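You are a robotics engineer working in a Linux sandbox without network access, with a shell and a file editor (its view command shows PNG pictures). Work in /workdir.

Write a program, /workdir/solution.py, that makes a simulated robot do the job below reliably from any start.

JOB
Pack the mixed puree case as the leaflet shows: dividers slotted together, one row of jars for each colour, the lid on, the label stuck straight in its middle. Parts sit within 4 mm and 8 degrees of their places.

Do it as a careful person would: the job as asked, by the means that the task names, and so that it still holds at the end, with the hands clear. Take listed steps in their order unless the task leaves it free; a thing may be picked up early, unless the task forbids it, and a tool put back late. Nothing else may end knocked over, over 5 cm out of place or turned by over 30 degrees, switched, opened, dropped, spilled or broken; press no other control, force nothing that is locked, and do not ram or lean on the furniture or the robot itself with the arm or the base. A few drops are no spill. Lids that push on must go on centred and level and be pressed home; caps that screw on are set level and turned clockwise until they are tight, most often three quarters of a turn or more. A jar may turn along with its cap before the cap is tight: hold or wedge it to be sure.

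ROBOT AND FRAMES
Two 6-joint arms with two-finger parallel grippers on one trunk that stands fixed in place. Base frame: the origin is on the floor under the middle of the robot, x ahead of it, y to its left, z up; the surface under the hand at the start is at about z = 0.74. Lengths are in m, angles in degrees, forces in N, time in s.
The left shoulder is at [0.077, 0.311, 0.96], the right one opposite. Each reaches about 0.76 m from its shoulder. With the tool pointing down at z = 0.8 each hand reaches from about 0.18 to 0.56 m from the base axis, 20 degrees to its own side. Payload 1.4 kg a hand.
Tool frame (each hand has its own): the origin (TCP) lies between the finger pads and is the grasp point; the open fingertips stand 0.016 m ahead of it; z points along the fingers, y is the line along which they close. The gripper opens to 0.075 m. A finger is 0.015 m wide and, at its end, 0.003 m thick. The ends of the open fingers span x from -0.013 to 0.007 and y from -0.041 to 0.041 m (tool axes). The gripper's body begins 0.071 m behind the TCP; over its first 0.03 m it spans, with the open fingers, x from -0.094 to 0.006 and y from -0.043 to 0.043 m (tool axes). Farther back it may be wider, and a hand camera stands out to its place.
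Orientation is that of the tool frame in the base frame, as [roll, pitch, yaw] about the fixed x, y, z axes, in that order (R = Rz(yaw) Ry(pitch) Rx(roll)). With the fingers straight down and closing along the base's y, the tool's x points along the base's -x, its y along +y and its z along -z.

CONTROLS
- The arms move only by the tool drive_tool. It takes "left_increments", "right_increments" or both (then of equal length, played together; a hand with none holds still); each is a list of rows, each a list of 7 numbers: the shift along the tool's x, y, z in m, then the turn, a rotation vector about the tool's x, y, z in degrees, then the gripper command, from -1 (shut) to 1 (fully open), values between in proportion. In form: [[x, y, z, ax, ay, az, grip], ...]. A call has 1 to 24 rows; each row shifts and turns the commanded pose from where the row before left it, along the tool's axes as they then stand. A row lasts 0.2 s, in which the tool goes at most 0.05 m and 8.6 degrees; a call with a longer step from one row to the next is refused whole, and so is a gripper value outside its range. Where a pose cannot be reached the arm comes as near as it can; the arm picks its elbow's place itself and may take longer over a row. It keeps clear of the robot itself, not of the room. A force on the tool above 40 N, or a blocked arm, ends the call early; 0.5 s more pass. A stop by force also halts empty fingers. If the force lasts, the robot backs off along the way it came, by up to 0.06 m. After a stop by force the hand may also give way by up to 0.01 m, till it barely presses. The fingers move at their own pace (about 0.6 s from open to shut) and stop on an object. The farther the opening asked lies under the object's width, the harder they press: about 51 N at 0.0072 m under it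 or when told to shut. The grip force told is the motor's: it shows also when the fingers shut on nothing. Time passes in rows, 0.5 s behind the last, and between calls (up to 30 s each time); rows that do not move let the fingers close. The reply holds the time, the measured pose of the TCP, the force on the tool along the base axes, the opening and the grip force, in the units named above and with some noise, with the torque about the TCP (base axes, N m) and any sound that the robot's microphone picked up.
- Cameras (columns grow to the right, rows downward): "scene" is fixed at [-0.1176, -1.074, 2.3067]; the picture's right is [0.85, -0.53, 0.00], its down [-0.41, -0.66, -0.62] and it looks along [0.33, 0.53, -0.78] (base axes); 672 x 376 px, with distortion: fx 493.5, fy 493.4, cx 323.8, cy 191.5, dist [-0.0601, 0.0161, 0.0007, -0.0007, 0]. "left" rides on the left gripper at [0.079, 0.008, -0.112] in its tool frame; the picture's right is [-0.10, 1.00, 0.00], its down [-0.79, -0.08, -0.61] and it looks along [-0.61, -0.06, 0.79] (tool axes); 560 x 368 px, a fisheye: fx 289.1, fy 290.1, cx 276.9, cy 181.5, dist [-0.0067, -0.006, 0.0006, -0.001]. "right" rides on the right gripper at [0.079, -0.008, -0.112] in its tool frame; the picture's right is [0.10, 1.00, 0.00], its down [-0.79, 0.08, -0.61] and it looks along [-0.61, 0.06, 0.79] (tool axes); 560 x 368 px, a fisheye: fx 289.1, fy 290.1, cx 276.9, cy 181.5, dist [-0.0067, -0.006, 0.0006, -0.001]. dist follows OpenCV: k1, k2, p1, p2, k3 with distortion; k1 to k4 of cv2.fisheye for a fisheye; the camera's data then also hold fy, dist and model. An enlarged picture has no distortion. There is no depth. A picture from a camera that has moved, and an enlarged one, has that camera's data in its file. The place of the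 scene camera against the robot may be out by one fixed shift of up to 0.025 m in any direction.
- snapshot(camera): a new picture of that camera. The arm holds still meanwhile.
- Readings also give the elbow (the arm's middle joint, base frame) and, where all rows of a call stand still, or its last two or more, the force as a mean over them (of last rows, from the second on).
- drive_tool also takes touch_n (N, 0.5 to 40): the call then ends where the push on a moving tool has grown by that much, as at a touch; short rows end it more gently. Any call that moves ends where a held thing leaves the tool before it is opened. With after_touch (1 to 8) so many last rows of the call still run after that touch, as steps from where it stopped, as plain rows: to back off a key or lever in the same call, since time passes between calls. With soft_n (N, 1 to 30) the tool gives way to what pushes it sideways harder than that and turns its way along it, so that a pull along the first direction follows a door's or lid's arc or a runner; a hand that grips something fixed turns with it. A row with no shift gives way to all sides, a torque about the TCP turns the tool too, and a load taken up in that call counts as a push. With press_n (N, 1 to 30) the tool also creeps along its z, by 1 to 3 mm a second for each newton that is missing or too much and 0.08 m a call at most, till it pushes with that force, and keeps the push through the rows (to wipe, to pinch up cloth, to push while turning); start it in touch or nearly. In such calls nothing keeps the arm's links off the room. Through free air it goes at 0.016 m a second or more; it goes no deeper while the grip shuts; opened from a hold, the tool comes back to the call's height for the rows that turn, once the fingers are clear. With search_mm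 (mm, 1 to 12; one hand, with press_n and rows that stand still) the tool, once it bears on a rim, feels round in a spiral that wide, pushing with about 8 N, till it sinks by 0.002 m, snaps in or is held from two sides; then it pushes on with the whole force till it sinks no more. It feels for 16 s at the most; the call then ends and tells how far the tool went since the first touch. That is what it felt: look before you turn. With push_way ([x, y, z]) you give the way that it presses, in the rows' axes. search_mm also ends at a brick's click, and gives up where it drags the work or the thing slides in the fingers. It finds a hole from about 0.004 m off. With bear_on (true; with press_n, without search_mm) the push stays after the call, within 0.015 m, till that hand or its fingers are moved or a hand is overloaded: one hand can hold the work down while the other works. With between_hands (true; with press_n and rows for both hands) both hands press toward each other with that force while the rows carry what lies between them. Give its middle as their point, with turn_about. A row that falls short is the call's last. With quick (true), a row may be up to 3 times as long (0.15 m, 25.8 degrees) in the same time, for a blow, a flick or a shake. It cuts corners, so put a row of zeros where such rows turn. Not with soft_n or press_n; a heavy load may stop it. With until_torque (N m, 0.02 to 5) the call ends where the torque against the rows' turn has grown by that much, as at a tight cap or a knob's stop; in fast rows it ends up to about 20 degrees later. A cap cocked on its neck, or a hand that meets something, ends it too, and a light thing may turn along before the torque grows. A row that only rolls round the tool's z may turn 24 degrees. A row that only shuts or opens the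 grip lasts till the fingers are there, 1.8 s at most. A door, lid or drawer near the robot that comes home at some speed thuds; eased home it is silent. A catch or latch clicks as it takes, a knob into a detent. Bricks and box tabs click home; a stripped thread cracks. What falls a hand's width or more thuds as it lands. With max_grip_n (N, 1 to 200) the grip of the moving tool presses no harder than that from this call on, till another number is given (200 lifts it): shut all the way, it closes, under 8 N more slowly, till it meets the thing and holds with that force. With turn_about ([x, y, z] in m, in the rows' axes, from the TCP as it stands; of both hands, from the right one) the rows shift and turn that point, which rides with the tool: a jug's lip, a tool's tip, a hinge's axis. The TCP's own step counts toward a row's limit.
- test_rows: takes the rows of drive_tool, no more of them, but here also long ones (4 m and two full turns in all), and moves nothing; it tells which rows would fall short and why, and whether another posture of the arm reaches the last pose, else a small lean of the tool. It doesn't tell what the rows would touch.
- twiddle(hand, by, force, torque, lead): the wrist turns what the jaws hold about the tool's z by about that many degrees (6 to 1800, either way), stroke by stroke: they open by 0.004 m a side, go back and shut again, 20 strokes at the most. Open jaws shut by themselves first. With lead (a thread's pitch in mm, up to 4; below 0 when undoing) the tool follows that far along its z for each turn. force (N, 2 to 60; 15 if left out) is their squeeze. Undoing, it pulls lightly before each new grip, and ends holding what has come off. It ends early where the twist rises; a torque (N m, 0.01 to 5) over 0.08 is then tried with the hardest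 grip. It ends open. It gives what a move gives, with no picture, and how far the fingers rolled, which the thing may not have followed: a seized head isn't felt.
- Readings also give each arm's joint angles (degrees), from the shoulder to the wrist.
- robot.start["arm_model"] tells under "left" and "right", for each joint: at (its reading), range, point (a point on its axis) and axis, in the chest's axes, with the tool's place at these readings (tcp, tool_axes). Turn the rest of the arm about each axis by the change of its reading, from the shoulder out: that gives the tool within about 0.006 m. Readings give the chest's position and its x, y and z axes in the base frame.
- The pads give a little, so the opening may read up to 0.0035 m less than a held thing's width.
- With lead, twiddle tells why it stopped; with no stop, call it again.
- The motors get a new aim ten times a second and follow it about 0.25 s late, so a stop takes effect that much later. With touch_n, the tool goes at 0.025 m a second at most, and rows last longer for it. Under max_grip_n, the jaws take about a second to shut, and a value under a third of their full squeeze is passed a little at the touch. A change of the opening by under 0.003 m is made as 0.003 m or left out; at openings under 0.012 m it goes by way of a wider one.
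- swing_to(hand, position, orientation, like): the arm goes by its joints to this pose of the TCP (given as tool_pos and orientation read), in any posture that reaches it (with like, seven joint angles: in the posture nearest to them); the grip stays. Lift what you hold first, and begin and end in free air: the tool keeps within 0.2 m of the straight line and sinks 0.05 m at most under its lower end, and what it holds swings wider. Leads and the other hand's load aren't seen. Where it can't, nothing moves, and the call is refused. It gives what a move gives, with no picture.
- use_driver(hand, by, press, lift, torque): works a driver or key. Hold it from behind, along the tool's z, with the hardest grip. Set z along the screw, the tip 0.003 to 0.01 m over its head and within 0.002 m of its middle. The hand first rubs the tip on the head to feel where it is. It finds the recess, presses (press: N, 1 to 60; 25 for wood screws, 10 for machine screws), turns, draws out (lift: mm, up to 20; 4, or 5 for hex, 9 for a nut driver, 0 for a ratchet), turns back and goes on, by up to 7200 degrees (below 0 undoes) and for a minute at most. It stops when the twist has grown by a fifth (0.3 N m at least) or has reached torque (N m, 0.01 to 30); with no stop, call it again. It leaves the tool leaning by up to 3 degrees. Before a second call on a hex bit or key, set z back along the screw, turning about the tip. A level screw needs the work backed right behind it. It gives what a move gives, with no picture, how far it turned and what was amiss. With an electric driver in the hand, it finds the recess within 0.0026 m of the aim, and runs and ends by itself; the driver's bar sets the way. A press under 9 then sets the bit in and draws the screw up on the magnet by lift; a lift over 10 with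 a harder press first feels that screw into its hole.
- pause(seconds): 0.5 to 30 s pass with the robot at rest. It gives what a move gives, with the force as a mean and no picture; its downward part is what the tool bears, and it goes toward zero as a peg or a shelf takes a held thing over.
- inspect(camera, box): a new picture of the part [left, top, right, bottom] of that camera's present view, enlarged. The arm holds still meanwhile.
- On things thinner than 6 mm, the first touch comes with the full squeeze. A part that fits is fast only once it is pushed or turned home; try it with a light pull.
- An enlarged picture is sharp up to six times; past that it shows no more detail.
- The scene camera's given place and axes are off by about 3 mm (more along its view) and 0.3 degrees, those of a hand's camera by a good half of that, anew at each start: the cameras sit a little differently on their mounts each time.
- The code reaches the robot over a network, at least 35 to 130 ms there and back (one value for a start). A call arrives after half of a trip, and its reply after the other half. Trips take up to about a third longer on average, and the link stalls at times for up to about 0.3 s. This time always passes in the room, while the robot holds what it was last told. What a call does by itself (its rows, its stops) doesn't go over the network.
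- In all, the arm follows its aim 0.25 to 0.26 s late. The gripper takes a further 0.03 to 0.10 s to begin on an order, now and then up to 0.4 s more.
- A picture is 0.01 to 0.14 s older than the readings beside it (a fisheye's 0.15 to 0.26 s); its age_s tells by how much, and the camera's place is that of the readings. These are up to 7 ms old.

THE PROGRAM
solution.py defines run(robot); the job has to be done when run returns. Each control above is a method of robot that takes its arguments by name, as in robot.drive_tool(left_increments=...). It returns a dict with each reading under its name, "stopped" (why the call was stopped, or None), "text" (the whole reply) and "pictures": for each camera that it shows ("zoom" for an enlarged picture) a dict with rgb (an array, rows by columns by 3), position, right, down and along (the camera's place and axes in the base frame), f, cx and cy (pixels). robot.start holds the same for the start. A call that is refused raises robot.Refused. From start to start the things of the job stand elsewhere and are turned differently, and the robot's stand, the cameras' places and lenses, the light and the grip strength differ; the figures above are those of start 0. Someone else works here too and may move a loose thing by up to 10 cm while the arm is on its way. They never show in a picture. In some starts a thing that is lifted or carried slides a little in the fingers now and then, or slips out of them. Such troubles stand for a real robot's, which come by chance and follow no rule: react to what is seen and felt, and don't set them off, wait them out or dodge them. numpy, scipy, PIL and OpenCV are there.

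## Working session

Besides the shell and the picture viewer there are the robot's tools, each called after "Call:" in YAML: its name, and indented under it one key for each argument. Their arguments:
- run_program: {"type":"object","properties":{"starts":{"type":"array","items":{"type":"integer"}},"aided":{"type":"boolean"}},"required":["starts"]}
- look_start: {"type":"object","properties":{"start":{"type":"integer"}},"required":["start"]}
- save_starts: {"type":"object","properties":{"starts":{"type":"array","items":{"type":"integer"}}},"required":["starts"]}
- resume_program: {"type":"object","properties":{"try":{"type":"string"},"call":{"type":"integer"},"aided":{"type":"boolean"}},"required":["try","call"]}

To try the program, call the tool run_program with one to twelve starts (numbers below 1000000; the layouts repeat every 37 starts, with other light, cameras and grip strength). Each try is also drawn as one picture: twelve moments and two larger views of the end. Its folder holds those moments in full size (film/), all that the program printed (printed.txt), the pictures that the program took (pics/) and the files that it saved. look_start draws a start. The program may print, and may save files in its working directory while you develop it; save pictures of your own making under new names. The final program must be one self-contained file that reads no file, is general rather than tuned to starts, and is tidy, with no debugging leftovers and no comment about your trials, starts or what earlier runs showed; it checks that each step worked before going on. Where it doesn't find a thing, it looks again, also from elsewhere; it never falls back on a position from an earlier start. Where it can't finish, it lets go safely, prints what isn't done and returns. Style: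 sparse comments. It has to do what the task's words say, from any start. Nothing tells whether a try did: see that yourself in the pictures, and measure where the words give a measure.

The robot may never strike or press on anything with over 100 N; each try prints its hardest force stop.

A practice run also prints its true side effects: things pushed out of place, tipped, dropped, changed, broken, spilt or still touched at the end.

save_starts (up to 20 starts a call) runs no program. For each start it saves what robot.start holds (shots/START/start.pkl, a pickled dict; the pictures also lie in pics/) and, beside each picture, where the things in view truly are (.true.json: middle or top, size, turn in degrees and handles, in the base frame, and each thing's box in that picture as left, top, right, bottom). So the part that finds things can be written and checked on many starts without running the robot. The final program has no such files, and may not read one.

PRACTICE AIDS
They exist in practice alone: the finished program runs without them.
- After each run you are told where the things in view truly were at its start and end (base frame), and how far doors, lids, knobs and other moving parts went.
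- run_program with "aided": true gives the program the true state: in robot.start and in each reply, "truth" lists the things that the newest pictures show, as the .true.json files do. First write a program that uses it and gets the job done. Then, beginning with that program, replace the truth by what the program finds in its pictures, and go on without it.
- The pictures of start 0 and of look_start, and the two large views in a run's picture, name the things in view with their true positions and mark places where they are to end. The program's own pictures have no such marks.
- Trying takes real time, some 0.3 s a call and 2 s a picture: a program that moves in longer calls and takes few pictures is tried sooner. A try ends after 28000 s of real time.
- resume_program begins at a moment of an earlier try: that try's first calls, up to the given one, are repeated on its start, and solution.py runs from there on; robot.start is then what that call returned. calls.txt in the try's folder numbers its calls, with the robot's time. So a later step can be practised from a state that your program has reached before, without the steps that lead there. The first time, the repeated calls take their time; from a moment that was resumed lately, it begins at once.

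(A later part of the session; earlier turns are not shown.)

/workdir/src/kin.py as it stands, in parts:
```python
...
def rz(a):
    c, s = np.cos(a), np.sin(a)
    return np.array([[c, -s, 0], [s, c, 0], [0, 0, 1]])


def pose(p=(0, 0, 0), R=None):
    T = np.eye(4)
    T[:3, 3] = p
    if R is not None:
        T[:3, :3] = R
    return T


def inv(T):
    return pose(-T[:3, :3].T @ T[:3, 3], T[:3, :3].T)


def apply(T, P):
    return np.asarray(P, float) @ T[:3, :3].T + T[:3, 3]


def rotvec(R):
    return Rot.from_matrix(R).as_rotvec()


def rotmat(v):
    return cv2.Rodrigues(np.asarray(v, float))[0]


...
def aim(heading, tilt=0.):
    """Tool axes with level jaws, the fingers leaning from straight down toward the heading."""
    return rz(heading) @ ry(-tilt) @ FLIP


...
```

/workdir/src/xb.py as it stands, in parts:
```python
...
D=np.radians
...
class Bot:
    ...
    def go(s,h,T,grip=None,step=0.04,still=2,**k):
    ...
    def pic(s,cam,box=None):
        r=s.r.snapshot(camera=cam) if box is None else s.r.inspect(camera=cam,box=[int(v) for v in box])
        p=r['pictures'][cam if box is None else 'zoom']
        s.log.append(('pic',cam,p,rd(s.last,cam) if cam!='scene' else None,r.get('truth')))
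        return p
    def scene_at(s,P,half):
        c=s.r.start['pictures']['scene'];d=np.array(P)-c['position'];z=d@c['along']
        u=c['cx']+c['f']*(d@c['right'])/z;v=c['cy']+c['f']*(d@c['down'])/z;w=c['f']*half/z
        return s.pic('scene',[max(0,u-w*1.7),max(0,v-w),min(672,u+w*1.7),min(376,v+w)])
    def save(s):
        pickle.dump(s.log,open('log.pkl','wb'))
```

View /tmp/m1.png

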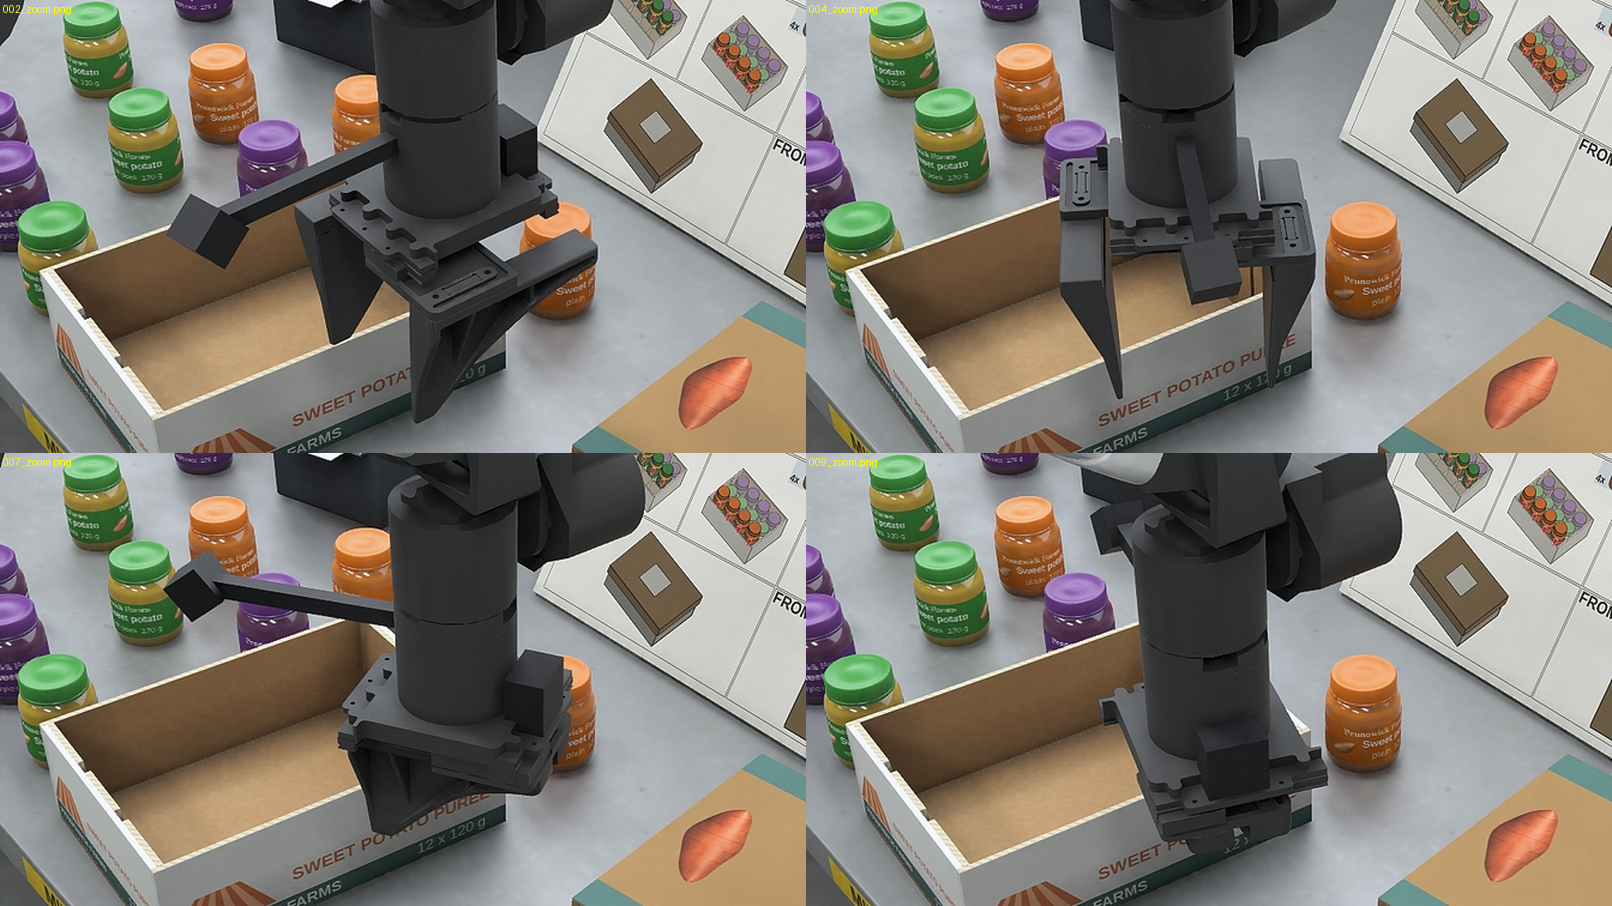

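View /tmp/m.png

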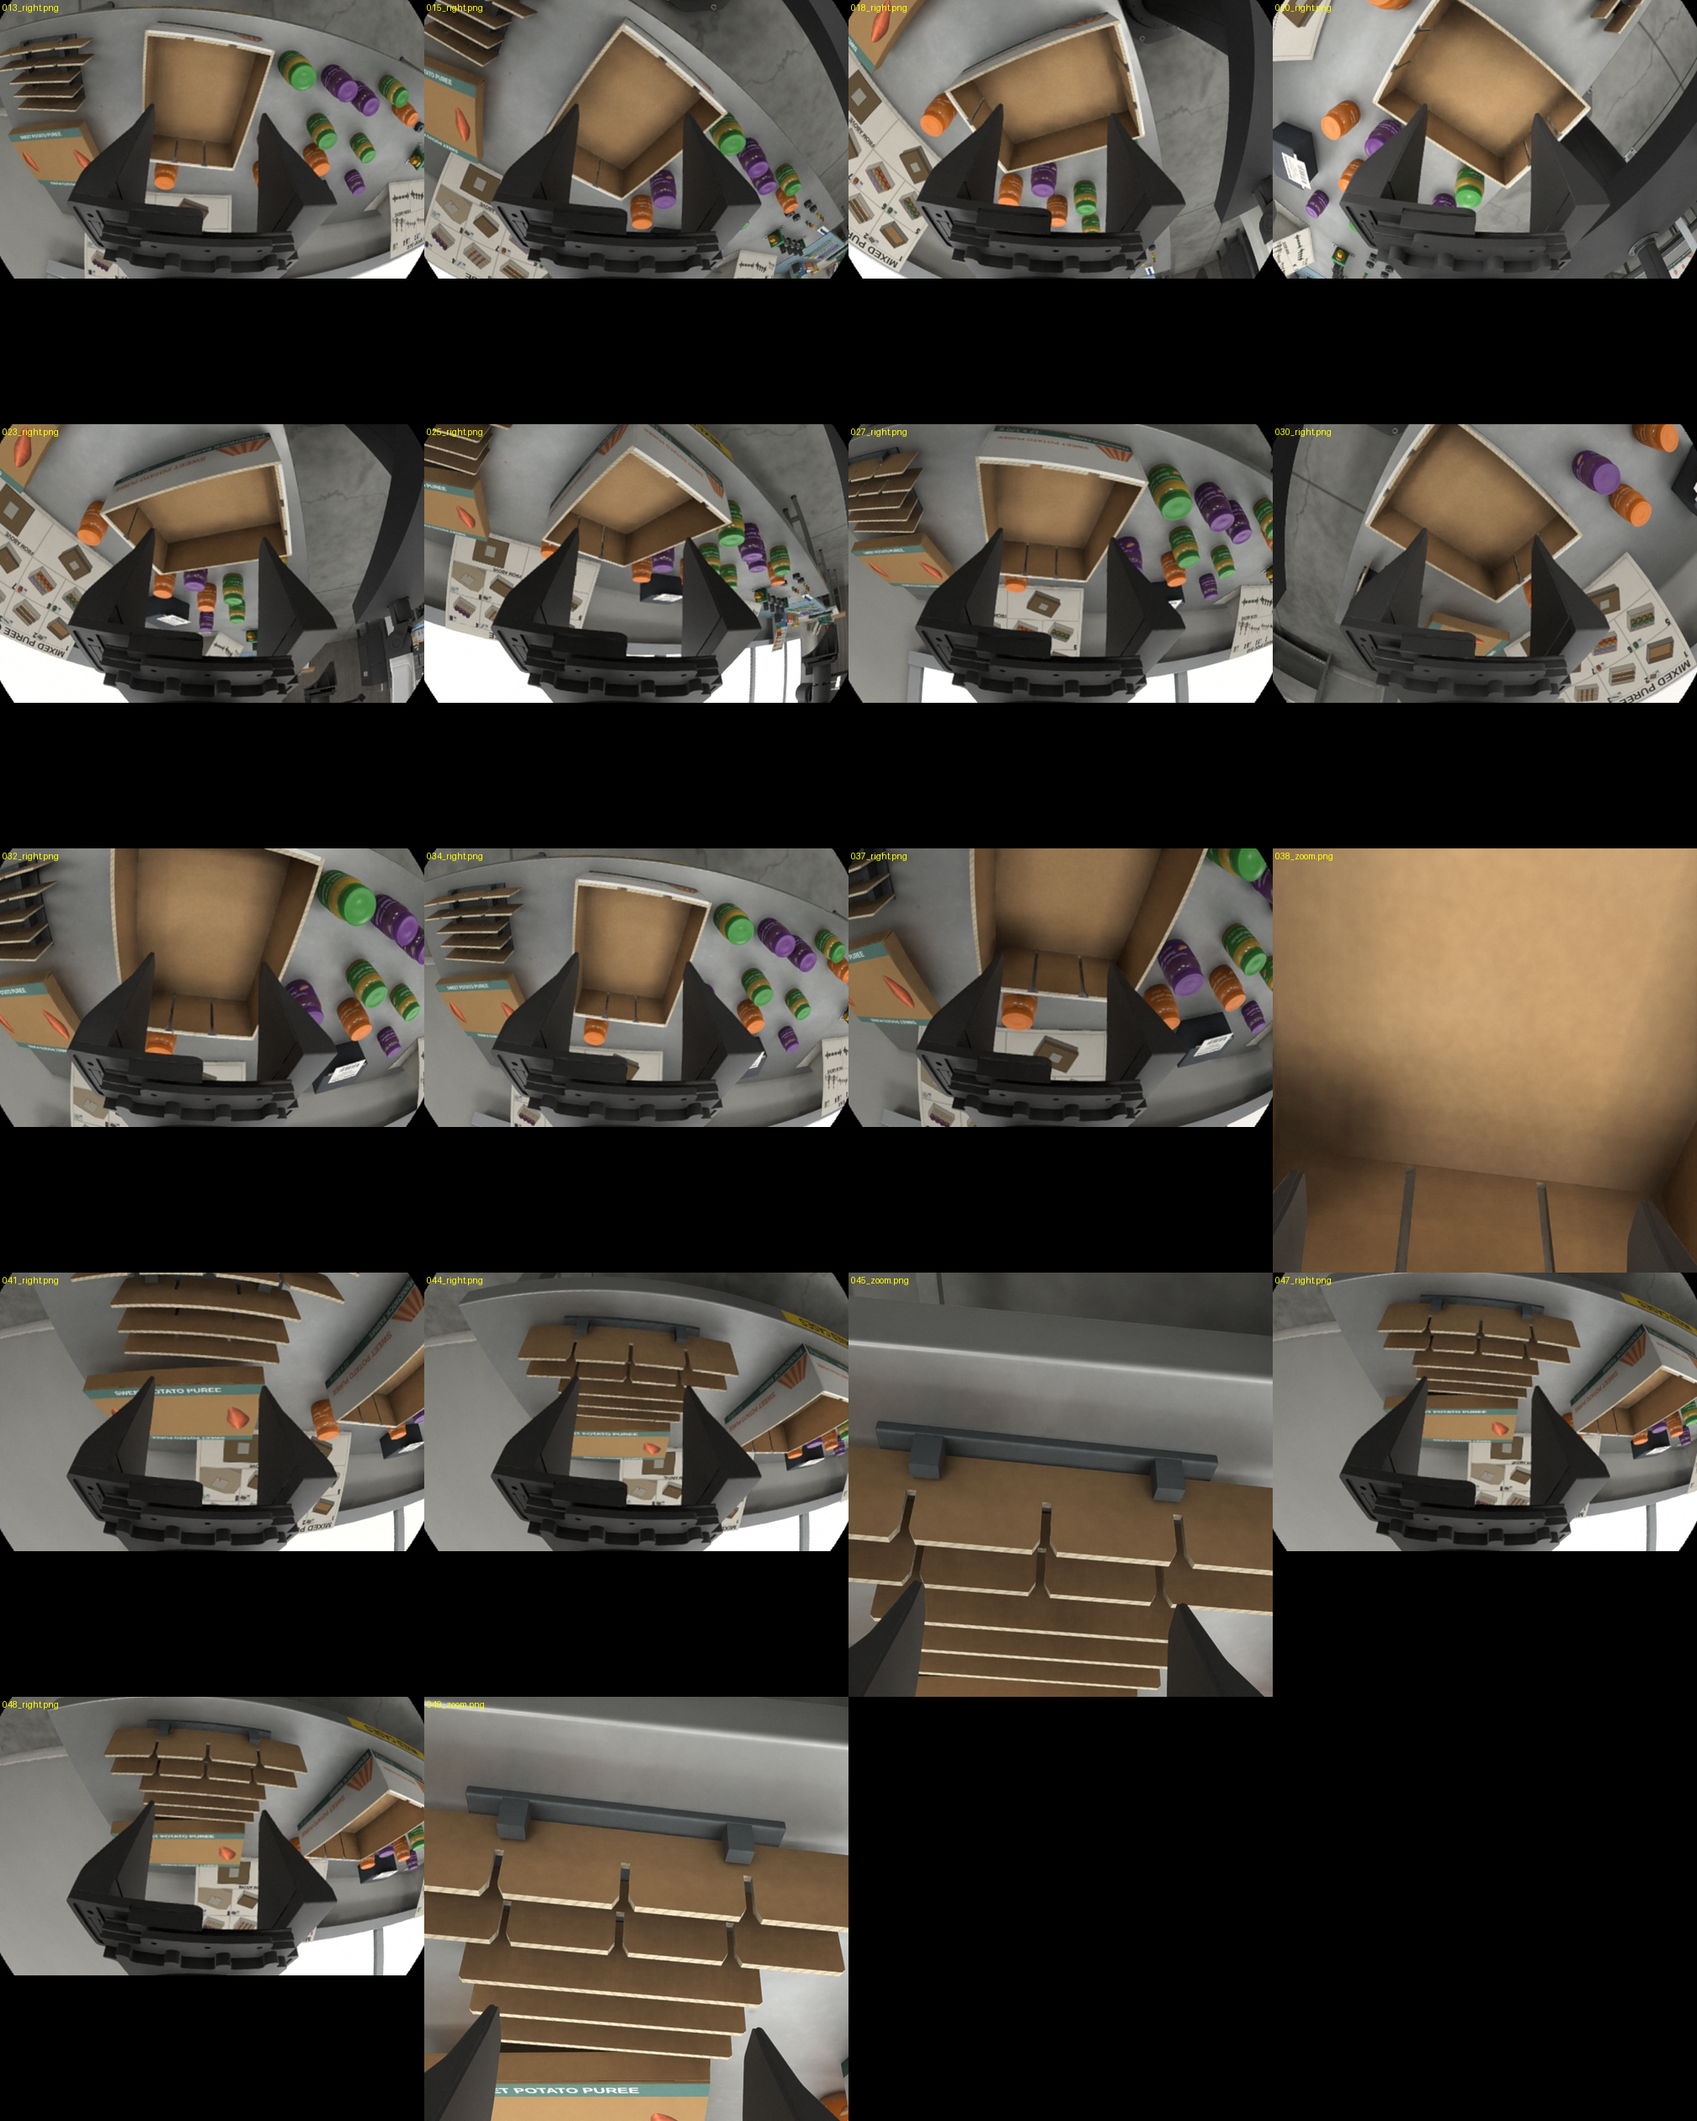

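```bash
cd /workdir
cat > src/view.py <<'E'


class View:
    """A picture with its lens; points are given in the camera's frame."""

    def __init__(self, pic):
        self.raw = np.asarray(pic['rgb'])
        self.h, self.w = self.raw.shape[:2]
        self.f = np.array([pic['f'], pic.get('fy', pic['f'])], float)
        self.c = np.array([pic['cx'], pic['cy']], float)
        self.model = pic.get('model')
        self.k = np.asarray(pic.get('dist', [0] * 5), float)
        u, _, vt = np.linalg.svd(np.c_[pic['right'], pic['down'], pic['along']])
        self.told = pose(pic['position'], u @ vt)

    def project(self, P):
        P = np.asarray(P, float)
        k = self.k
        if self.model == 'fisheye':
            r = np.hypot(P[..., 0], P[..., 1]) + 1e-12
            t = np.minimum(np.arctan2(r, P[..., 2]), 1.7)
            t2 = t * t
            xy = P[..., :2] * (t * (1 + t2 * (k[0] + t2 * (k[1] + t2 * (k[2] + t2 * k[3])))) / r)[..., None]
        else:
            xy = P[..., :2] / np.maximum(P[..., 2:], 1e-3)
            if self.model == 'radial':
                x, y = xy[..., 0], xy[..., 1]
                r2 = np.minimum(x * x + y * y, 2)
                g = 1 + r2 * (k[0] + r2 * (k[1] + r2 * k[4]))
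                xy = np.stack([x * g + 2 * k[2] * x * y + k[3] * (r2 + 2 * x * x),
                               y * g + 2 * k[3] * x * y + k[2] * (r2 + 2 * y * y)], -1)
        return xy * self.f + self.c

    def rays(self, uv):
        want = (np.asarray(uv, float) - self.c) / self.f
        xy = want.copy()
        for _ in range(6):
            if self.model == 'fisheye':
                t = np.linalg.norm(xy, axis=-1, keepdims=True) + 1e-12
                d = np.concatenate([xy * np.sin(t) / t, np.cos(t)], -1)
            else:
                d = np.concatenate([xy, np.ones_like(xy[..., :1])], -1)
            xy = xy + want - (self.project(d) - self.c) / self.f
        return d / np.linalg.norm(d, axis=-1, keepdims=True)
E
cat > tools/dev.py <<'E'
import sys,pickle,json,glob
import numpy as np,cv2
from PIL import Image
np.set_printoptions(precision=3,suppress=True,linewidth=200)
def load(*names):
    g={}
    exec(''.join(open(f'/workdir/src/{n}.py').read() for n in names),g)
    return g
def grid(ims,cols,out='/tmp/m.png',scale=1):
    ims=[cv2.resize(i,None,fx=scale,fy=scale,interpolation=cv2.INTER_AREA if scale<1 else cv2.INTER_CUBIC) if scale!=1 else i for i in ims]
    ims=[np.dstack([i]*3) if i.ndim==2 else i for i in ims]
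    h=max(i.shape[0] for i in ims);w=max(i.shape[1] for i in ims)
    W=np.zeros((h*((len(ims)+cols-1)//cols),w*cols,3),np.uint8)
    for k,i in enumerate(ims): W[k//cols*h:k//cols*h+i.shape[0],k%cols*w:k%cols*w+i.shape[1]]=np.clip(i,0,255)
    Image.fromarray(W).save(out)
def dots(im,uv,col=(255,0,255),s=1):
    for u,v in np.asarray(uv).reshape(-1,2):
        u=int(round((u+.5)*s-.5));v=int(round((v+.5)*s-.5))
        if 0<=u<im.shape[1] and 0<=v<im.shape[0]: im[v:v+2,u:u+2]=col
    return im
E
cat > /tmp/a.py <<'E'
import sys;sys.path.insert(0,'/workdir/tools')
from dev import *
globals().update(load('kin','view'))
log=pickle.load(open('/workdir/runs/004_start18/log.pkl','rb'))
pics=[l for l in log if l[0]=='pic' and l[1]=='right']
Tc=pose([0.446,-0.048,0.74],rz(np.radians(176)))
t=np.linspace(-1,1,40)[:,None]
P=np.concatenate([t*[.1205,0,0]+[0,s*.088,.075] for s in(1,-1)]+[t*[0,.088,0]+[s*.1205,0,.075] for s in (1,-1)])
ims=[]
for l in pics[:9]:
    v=View(l[2]);ims.append(dots(v.raw.copy(),v.project(apply(inv(v.told)@Tc,P))))
grid(ims,3,scale=0.8)
for l in log:
    if l[0]=='go': pass
E
python3 /tmp/a.py
```

```text
(no output)
```

View /tmp/m.png

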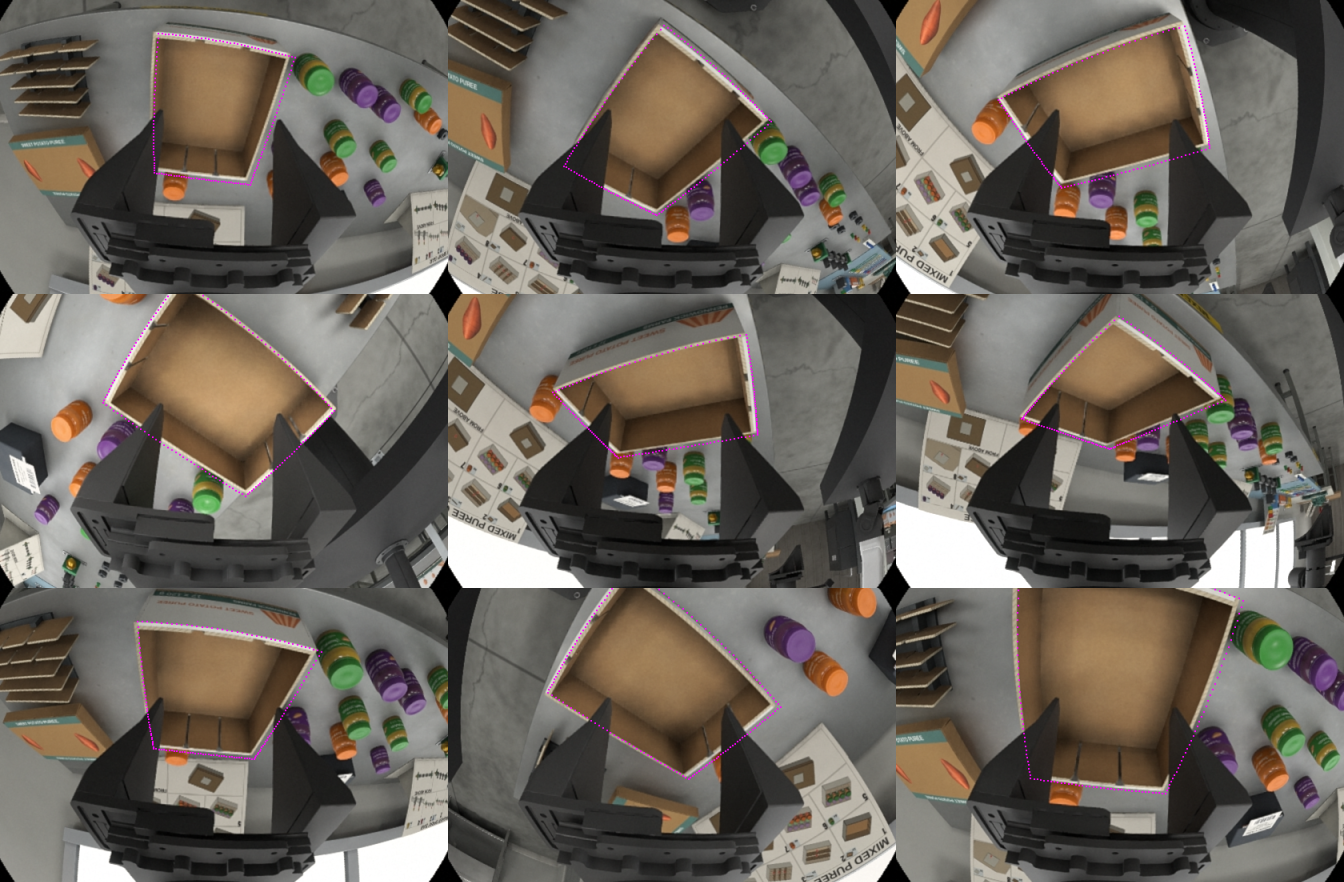

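```bash
cd /workdir; cat > src/track.py <<'E'


def sample(img, uv):
    uv = np.asarray(uv, np.float32)
    flat = uv.reshape(-1, 2)
    pad = -len(flat) % 512
    flat = np.concatenate([flat, np.zeros((pad, 2), np.float32)]).reshape(-1, 512, 2)
    out = cv2.remap(img, flat, None, cv2.INTER_LINEAR, borderMode=cv2.BORDER_REPLICATE)
    out = out.reshape(-1, *img.shape[2:])
    return out[:len(out) - pad].reshape(*uv.shape[:-1], *img.shape[2:])


def edge(a, b, side, channel=0, width=0., step=.005):
    """Samples on a line: point, tangent, the way to the brighter side, channel, ridge width."""
    a, b = np.asarray(a, float), np.asarray(b, float)
    n = max(2, int(np.linalg.norm(b - a) / step))
    P = a + (b - a) * ((np.arange(n) + .5) / n)[:, None]
    rest = np.r_[(b - a) / np.linalg.norm(b - a), side, channel, width]
    return np.c_[P, np.tile(rest, (n, 1))]


def nudge(T, d):
    """Shift and turn a pose in its own frame."""
    return T @ pose(d[:3], rotmat(d[3:]))


def profiles(view, T, E, maps, free, reach):
    """Edge strength across each visible sample, and how a change of pose moves the sample."""
    P = E[:, :3]
    uv = view.project(apply(T, P))
    along = view.project(apply(T, P + 1e-4 * E[:, 3:6])) - uv
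    across = view.project(apply(T, P + 1e-4 * E[:, 6:9])) - uv
    along /= np.linalg.norm(along, axis=1, keepdims=True) + 1e-12
    normal = np.c_[-along[:, 1], along[:, 0]]
    scale = (normal * across).sum(1)
    normal *= np.where(scale < 0, -1, 1)[:, None]
    seen = (uv > 2).all(1) & (uv < [view.w - 3, view.h - 3]).all(1) & (sample(free, uv) > .99)
    seen &= apply(T, P)[:, 2] > .01
    E, P, uv, along, normal, scale = E[seen], P[seen], uv[seen], along[seen], normal[seen], abs(scale[seen])
    if len(E) < 4:
        return None
    offs = np.arange(-reach, reach + .1, .5)
    grid = uv[:, None] + offs[None, :, None] * normal[:, None]
    half = np.maximum(E[:, 10] * scale * 5e3, np.where(E[:, 10] > 0, .9, 0))[:, None, None] * normal[:, None]
    score = np.zeros(grid.shape[:2])
    for c, img in enumerate(maps):
        m = E[:, 9] == c
        if not m.any():
            continue
        n, t = normal[m, None], 1.5 * along[m, None]

        def rise(g):
            return sum(sample(img, g + n + k * t) - sample(img, g - n + k * t) for k in (-1, 0, 1)) / 3
        up, down = rise(grid[m] - half[m]), -rise(grid[m] + half[m])
        ridge = np.sqrt(np.maximum(up, 0) * np.maximum(down, 0))
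        score[m] = np.where(E[m, 10:] > 0, ridge, up)
    score *= sample(free, grid) > .99
    J = np.stack([((view.project(apply(nudge(T, d), P)) - uv) * normal).sum(1) for d in np.eye(6) * 1e-5], 1) / 1e-5
    return np.maximum(score, 0), J, seen


def track(view, T, E, maps, free, cov, strong=.25, noise=1.):
    """Fit a model's pose in the camera to the picture's edges, given its likely pose and spread."""
    rng = np.random.default_rng(0)
    L = np.linalg.cholesky(cov + 1e-12 * np.eye(6))
    got = profiles(view, T, E, maps, free, 1)
    if got is None:
        return None
    spread = np.percentile(np.linalg.norm(got[1] @ L, axis=1), 80)
    reach = int(np.clip(3 * spread, 4, 40))
    z = np.zeros(6)
    if reach > 4:
        score, J, _ = profiles(view, T, E, maps, free, reach)
        score = np.minimum(score / strong, 1.5).astype(np.float32)
        pick = slice(None, None, max(1, len(J) // 120))
        score, A = score[pick], 2 * (J @ L)[pick]
        Z = rng.normal(size=(2500, 6)) * 1.3
        for blur in (reach / 8, reach / 12, reach / 18, 1., .7, .5):
            blur = max(blur, .5)
            soft = cv2.dilate(score, np.ones((1, 2 * int(blur * 1.5) + 1), np.uint8))
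            soft = np.pad(cv2.GaussianBlur(soft, (0, 1), 2 * blur), ((0, 0), (1, 1)))
            at = np.clip(np.rint(Z @ A.T).astype(int) + 2 * reach + 1, 0, 4 * reach + 2)
            value = soft[np.arange(len(A)), at].mean(1) - .004 * (Z ** 2).sum(1)
            best = Z[np.argsort(-value)[:50]]
            z = best[0]
            stir = np.linalg.cholesky(np.linalg.inv(A.T @ A / len(A) / (2 * blur) ** 2 * 6 + 4 * np.eye(6)))
            Z = np.r_[best, best[rng.integers(50, size=1500)] + rng.normal(size=(1500, 6)) @ stir.T]
    d = L @ z
    for reach, tol in ((4, 1.5), (3, 1.), (2, .7), (2, .7)):
        got = profiles(view, nudge(T, d), E, maps, free, reach + 1)
        if got is None:
            return None
        score, J, seen = got
        offs = np.arange(-reach - 1, reach + 1.1, .5)
        k = np.argmax((score * np.exp(-.5 * (offs / (1.5 * reach)) ** 2))[:, 1:-1], 1) + 1
        i = np.arange(len(k))
        for _ in range(2):
            k = np.clip(k + (score[i, k + 1] > score[i, k]) - 1 * (score[i, k - 1] > score[i, k]), 1, len(offs) - 2)
        a, b, c = score[i, k - 1], score[i, k], score[i, k + 1]
        miss = offs[k] + np.clip(.25 * (a - c) / np.minimum(a - 2 * b + c, -1e-9), -.5, .5)
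        clear = np.clip(b / strong * 2 - .6, 0, 1) * (b >= np.maximum(a, c))
        A, z0 = J @ L, np.linalg.solve(L, d)
        dz = np.zeros(6)
        for _ in range(5):
            w = clear / (1 + ((miss - A @ dz) / tol) ** 2) ** 2 / noise ** 2
            H = A.T @ (w[:, None] * A) + np.eye(6)
            dz = np.linalg.solve(H, A.T @ (w * miss) - z0)
        d = L @ (z0 + dz)
    miss = miss - A @ dz
    good = np.zeros(len(E), bool)
    good[seen] = (clear > .5) & (abs(miss) < 1)
    return {'T': nudge(T, d), 'cov': L @ np.linalg.inv(H) @ L.T, 'good': good, 'seen': seen, 'shift': d,
            'share': good.sum() / seen.sum(), 'count': int(good.sum()), 'miss': miss, 'odd': np.linalg.norm(z0 + dz)}
E
cat > /tmp/a.py <<'E'
import sys;sys.path.insert(0,'/workdir/tools')
from dev import *
import time
globals().update(load('kin','view','track'))
log=pickle.load(open('/workdir/runs/004_start18/log.pkl','rb'))
pics=[l for l in log if l[0]=='pic' and l[1]=='right']
Tc=pose([0.446,-0.048,0.74],rz(np.radians(176)))
def model(a,b,h=.075):
    E=[edge([-a+.004,s*b,h],[a-.004,s*b,h],[0,s,0]) for s in (1,-1)]
    for s in (1,-1):
        for y0,y1 in [(-b+.003,-.035),(-.021,.021),(.035,b-.003)]: E.append(edge([s*a,y0,h],[s*a,y1,h],[s,0,0]))
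    return np.concatenate(E)
ims=[]
cov=np.diag(np.r_[[.008]*3,np.radians([2,2,2])]**2)
for a,b in [(.1125,.084),(.1135,.084),(.1115,.084),(.1145,.084)]:
  rm=[]
  for l in pics[:11]:
    v=View(l[2]);B=cv2.GaussianBlur(v.raw[...,2].astype(np.float32),(0,0),.6)/128
    free=np.ones(B.shape,np.float32)
    t=time.time();r=track(v,inv(v.told)@Tc,model(a,b),[B],free,cov,strong=.2)
    Tt=Tc@inv(r['T']);m=r['miss'][r['good'][r['seen']]];rm.append(m.std())
    if a==.1125:
        print(r['count'],round(r['share'],2),'%.2f'%m.std(),(Tt[:3,3]-v.told[:3,3])*1e3,np.degrees(rotvec(Tt[:3,:3]@v.told[:3,:3].T)),np.sqrt(np.diag(r['cov']))*[1e3,1e3,1e3,57,57,57],round(time.time()-t,2))
        X,Y=np.meshgrid(np.arange(-.13,.13,.0004),np.arange(-.1,.1,.0004))
        ims.append(sample(v.raw,v.project(apply(r['T'],np.stack([X,Y,X*0+.075],-1)))))
  print(a,b,np.mean(rm))
grid([ims[2],ims[3],ims[8],ims[7]],2)
E
python3 /tmp/a.py
```

```text
117 0.85 0.12 [-3.945  1.834 -1.416] [ 0.837 -1.226 -0.117] [0.449 0.488 0.503 0.463 0.199 0.144] 0.04
112 0.81 0.14 [-6.229  1.536 -2.218] [ 0.852 -0.91  -0.688] [0.531 0.82  0.935 0.533 0.237 0.12 ] 0.02
122 0.88 0.12 [-6.07   0.561 -1.887] [ 1.144 -1.164 -0.567] [0.35  0.464 0.518 0.222 0.348 0.14 ] 0.03
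120 0.9 0.12 [-5.075 -3.723 -0.548] [ 1.136 -0.841 -0.987] [0.26  0.368 0.396 0.3   0.316 0.115] 0.02
126 0.91 0.15 [-3.356 -1.667 -0.57 ] [ 0.813 -0.987  0.219] [0.355 0.663 0.518 0.164 0.257 0.177] 0.02
134 0.97 0.16 [-4.551 -2.81  -0.209] [ 1.02  -0.605  0.542] [0.767 0.696 0.58  0.206 0.153 0.133] 0.02
116 0.84 0.14 [-4.296  0.19  -1.731] [ 0.975 -1.149  0.085] [0.437 0.289 0.301 0.274 0.115 0.142] 0.02
120 0.92 0.08 [-3.316  3.258 -0.679] [ 0.156 -1.383 -0.041] [0.293 0.407 0.457 0.263 0.263 0.119] 0.02
87 0.74 0.14 [-4.699  3.086 -1.685] [ 0.363 -1.121 -0.513] [0.246 0.304 0.208 0.385 0.144 0.141] 0.02
107 0.78 0.12 [-3.272  1.858 -2.97 ] [ 0.598 -1.337 -0.435] [0.425 0.455 0.477 0.429 0.191 0.139] 0.02
77 0.87 0.13 [-5.411  1.87  -0.719] [ 0.654 -0.587 -0.183] [0.525 0.27  0.283 0.417 0.271 0.161] 0.02
0.1125 0.084 0.12815938008761513
0.1135 0.084 0.1532724695175278
0.1115 0.084 0.19853153015696334
0.1145 0.084 0.1830278181883229
```

View /tmp/m.png

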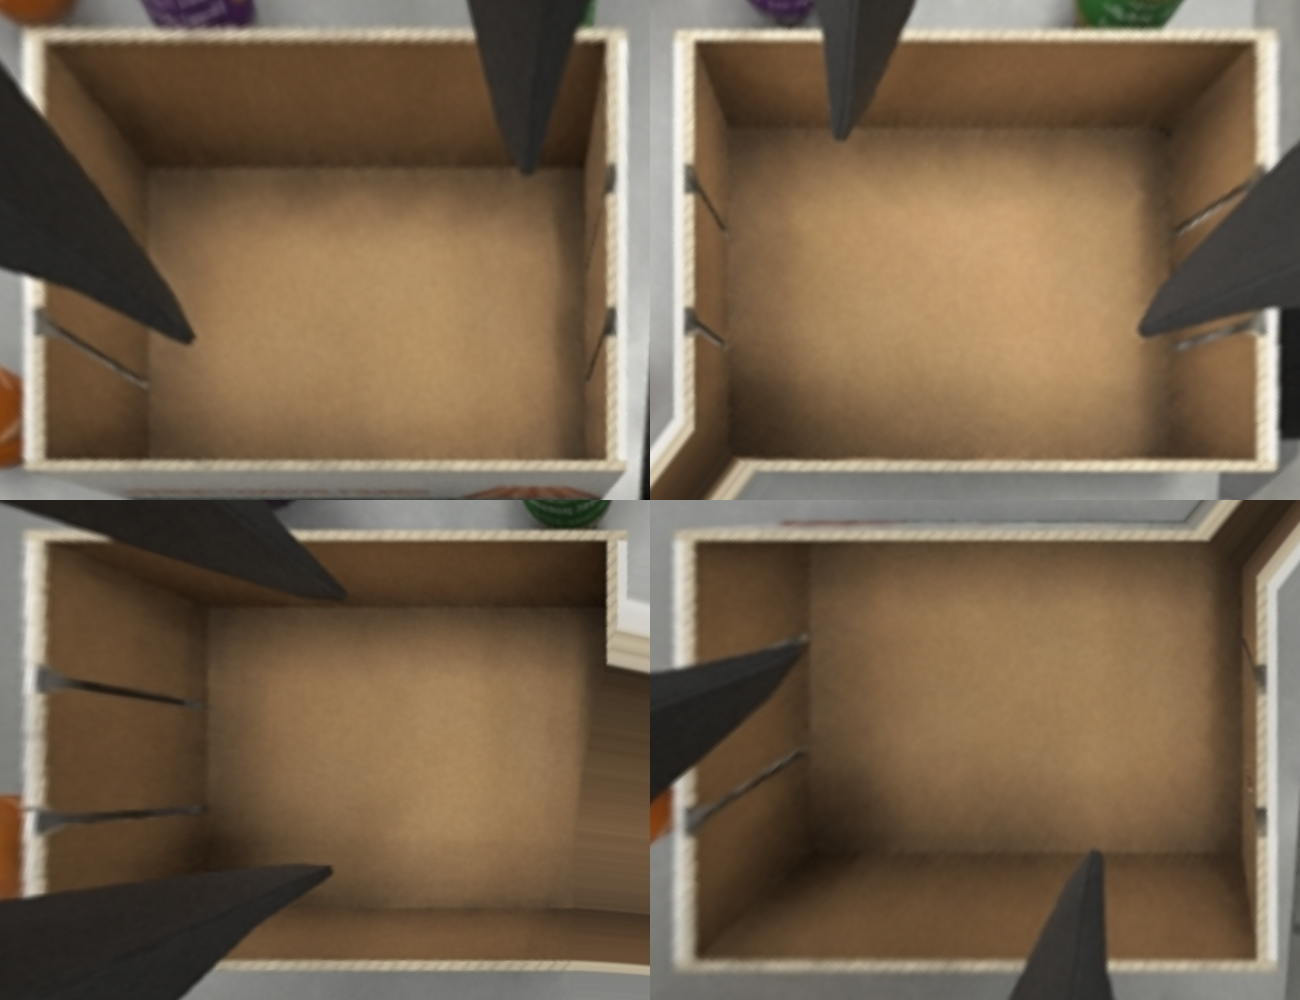

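```bash
cd /workdir
cat src/kin.py src/xb.py - > solution.py <<'E'
def run(robot):
    b=Bot(robot)
    b.go('right',pose([0.42,-0.30,0.95],aim(0,D(5))));b.pic('right')
    b.go('right',pose([0.45,-0.42,0.93],aim(D(30),D(15))));b.pic('right')
    b.go('right',pose([0.52,-0.53,0.90],aim(D(20),D(50))));b.pic('right')
    b.go('right',pose([0.52,-0.53,0.78],aim(D(25),D(58))));b.pic('right');b.pic('right',[370,90,530,250])
    b.go('right',pose([0.52,-0.53,0.90],aim(D(20),D(50))))
    b.go('left',pose([0.52,0.30,0.93],aim(0,D(10))));b.pic('left');b.pic('left',[220,40,380,200])
    b.go('left',pose([0.55,0.30,0.87],aim(0,D(40))));b.pic('left');b.pic('left',[200,10,360,170])
    b.go('left',pose([0.60,0.45,0.88],aim(D(-20),D(45))));b.pic('left')
    b.go('left',pose([0.62,0.44,0.835],aim(D(-25),D(50))));b.pic('left');b.pic('left',[20,60,200,240])
    b.scene_at([0.6,0.3,0.79],0.06)
    b.save()
E
```

```text
(no output)
```

Call:
run_program:
  starts: [7]
  aided: true

```text
start 7: the program ran to its end; ended at 18 s after 22 calls; force stops 0; side effects: none; picture: runs/005_start7/film.png
truly, at the start (base frame, m): puree case middle [0.356, -0.059, 0.777], turned -176.0 degrees; long divider strip middle [0.263, -0.35, 0.772], turned -79.0 degrees; long divider strip middle [0.293, -0.345, 0.772], turned -79.0 degrees; short divider strip middle [0.322, -0.339, 0.773], turned -79.0 degrees; short divider strip middle [0.352, -0.333, 0.773], turned -79.0 degrees; short divider strip middle [0.381, -0.327, 0.773], turned -79.0 degrees; puree jar middle [0.476, 0.328, 0.774], turned 78.0 degrees; puree jar middle [0.359, 0.449, 0.774], turned -79.0 degrees; puree jar middle [0.307, 0.211, 0.774], turned -81.0 degrees; puree jar middle [0.568, -0.131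, 0.774], turned -127.0 degrees; puree jar middle [0.263, 0.385, 0.774], turned 118.0 degrees; puree jar middle [0.317, 0.13, 0.774], turned -134.0 degrees; puree jar middle [0.465, 0.235, 0.774], turned 43.0 degrees; puree jar middle [0.539, 0.063, 0.774], turned 12.0 degrees; puree jar middle [0.455, 0.453, 0.774], turned -152.0 degrees; puree jar middle [0.385, 0.351, 0.774], turned -159.0 degrees
truly, at the end (base frame, m): puree case middle [0.356, -0.059, 0.777], turned -176.0 degrees; long divider strip middle [0.263, -0.35, 0.772], turned -79.0 degrees; long divider strip middle [0.293, -0.345, 0.772], turned -79.0 degrees; short divider strip middle [0.322, -0.339, 0.773], turned -79.0 degrees; short divider strip middle [0.352, -0.333, 0.773], turned -79.0 degrees; short divider strip middle [0.381, -0.327, 0.773], turned -79.0 degrees; puree jar middle [0.476, 0.328, 0.774], turned 78.0 degrees; puree jar middle [0.359, 0.449, 0.774], turned -79.0 degrees; puree jar middle [0.307, 0.211, 0.774], turned -81.0 degrees; puree jar middle [0.568, -0.131, 0.774], turned -127.0 degrees; puree jar middle [0.263, 0.385, 0.774], turned 118.0 degrees; puree jar middle [0.317, 0.13, 0.774], turned -134.0 degrees; puree jar middle [0.465, 0.235, 0.774], turned 43.0 degrees; puree jar middle [0.539, 0.063, 0.774], turned 12.0 degrees; puree jar middle [0.455, 0.453, 0.774], turned -152.0 degrees; puree jar middle [0.385, 0.351, 0.774], turned -159.0 degrees
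go right [ 0.42 -0.3   0.95] dq [-0.25 -1.19  0.47  0.92  0.07 -0.34] [-5.8 -1.1  5.5] [-5.3, -0.8, -2.4] 0.0751 None 2.2
go right [ 0.45 -0.42  0.93] dq [-0.36 -1.61  1.39  0.24 -0.4  -0.23] [-7.5 -1.4  4.3] [-3.2, 0.8, -0.5] 0.0751 None 4.1
go right [ 0.52 -0.53  0.9 ] dq [ 0.07 -1.3  -0.38  0.79 -1.14  0.37] [-0.4 -2.8 10.7] [-1.2, 0.5, 1.9] 0.0751 None 6.2
go right [ 0.52 -0.53  0.78] dq [ 0.07 -1.04  0.44  0.86 -0.94 -0.32] [-2.2 -0.1  3.7] [-1.6, 2.3, 1.0] 0.0751 None 7.8
go right [ 0.52 -0.53  0.9 ] dq [ 0.18  0.25  1.48 -2.04  0.47  0.2 ] [ 0.9  2.7 -6.8] [-1.0, 1.3, -0.8] 0.0751 None 9.6
go left [0.52 0.3  0.93] dq [-0.2  -0.85  0.6  -0.35  0.15  0.79] [-0.3 -1.8  3.9] [-7.2, 0.3, -1.6] 0.0751 None 12.0
go left [0.55 0.3  0.87] dq [-0.24  1.73 -0.59  1.05  0.18  0.74] [ -3.5  -2.1 -12.8] [3.7, -0.8, 0.0] 0.0751 None 14.0
go left [0.6  0.45 0.88] dq [ 0.21 -2.09  2.29 -1.54  0.79  0.62] [-3.3  2.8  7.7] [-5.9, -1.7, -0.2] 0.0751 None 16.0
go left [0.62  0.44  0.835] dq [-0.05 -1.25  0.66  0.76  1.24  0.72] [-3.5  1.2  5.3] [-3.3, -1.1, 0.6] 0.0751 None 17.5
```

```bash
cd /workdir; ls runs/005_start7/pics/*.png | tr '\n' ' '; python3 - <<'E'
import sys;sys.path.insert(0,'/workdir/tools')
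from dev import *
log=pickle.load(open('/workdir/runs/005_start7/log.pkl','rb'))
P=[l[2]['rgb'] for l in log if l[0]=='pic']
grid([P[1],P[3],P[11],P[4],P[8],P[6],P[10],P[12][:,:560]][2:],3,scale=0.85)
grid([P[1],P[3]],2,out='/tmp/m1.png')
E
```

```text
runs/005_start7/pics/000_left.png runs/005_start7/pics/000_right.png runs/005_start7/pics/000_scene.png runs/005_start7/pics/002_right.png runs/005_start7/pics/004_right.png runs/005_start7/pics/007_right.png runs/005_start7/pics/009_right.png runs/005_start7/pics/010_zoom.png runs/005_start7/pics/014_left.png runs/005_start7/pics/015_zoom.png runs/005_start7/pics/017_left.png runs/005_start7/pics/018_zoom.png runs/005_start7/pics/020_left.png runs/005_start7/pics/023_left.png runs/005_start7/pics/024_zoom.png runs/005_start7/pics/025_zoom.png 
```

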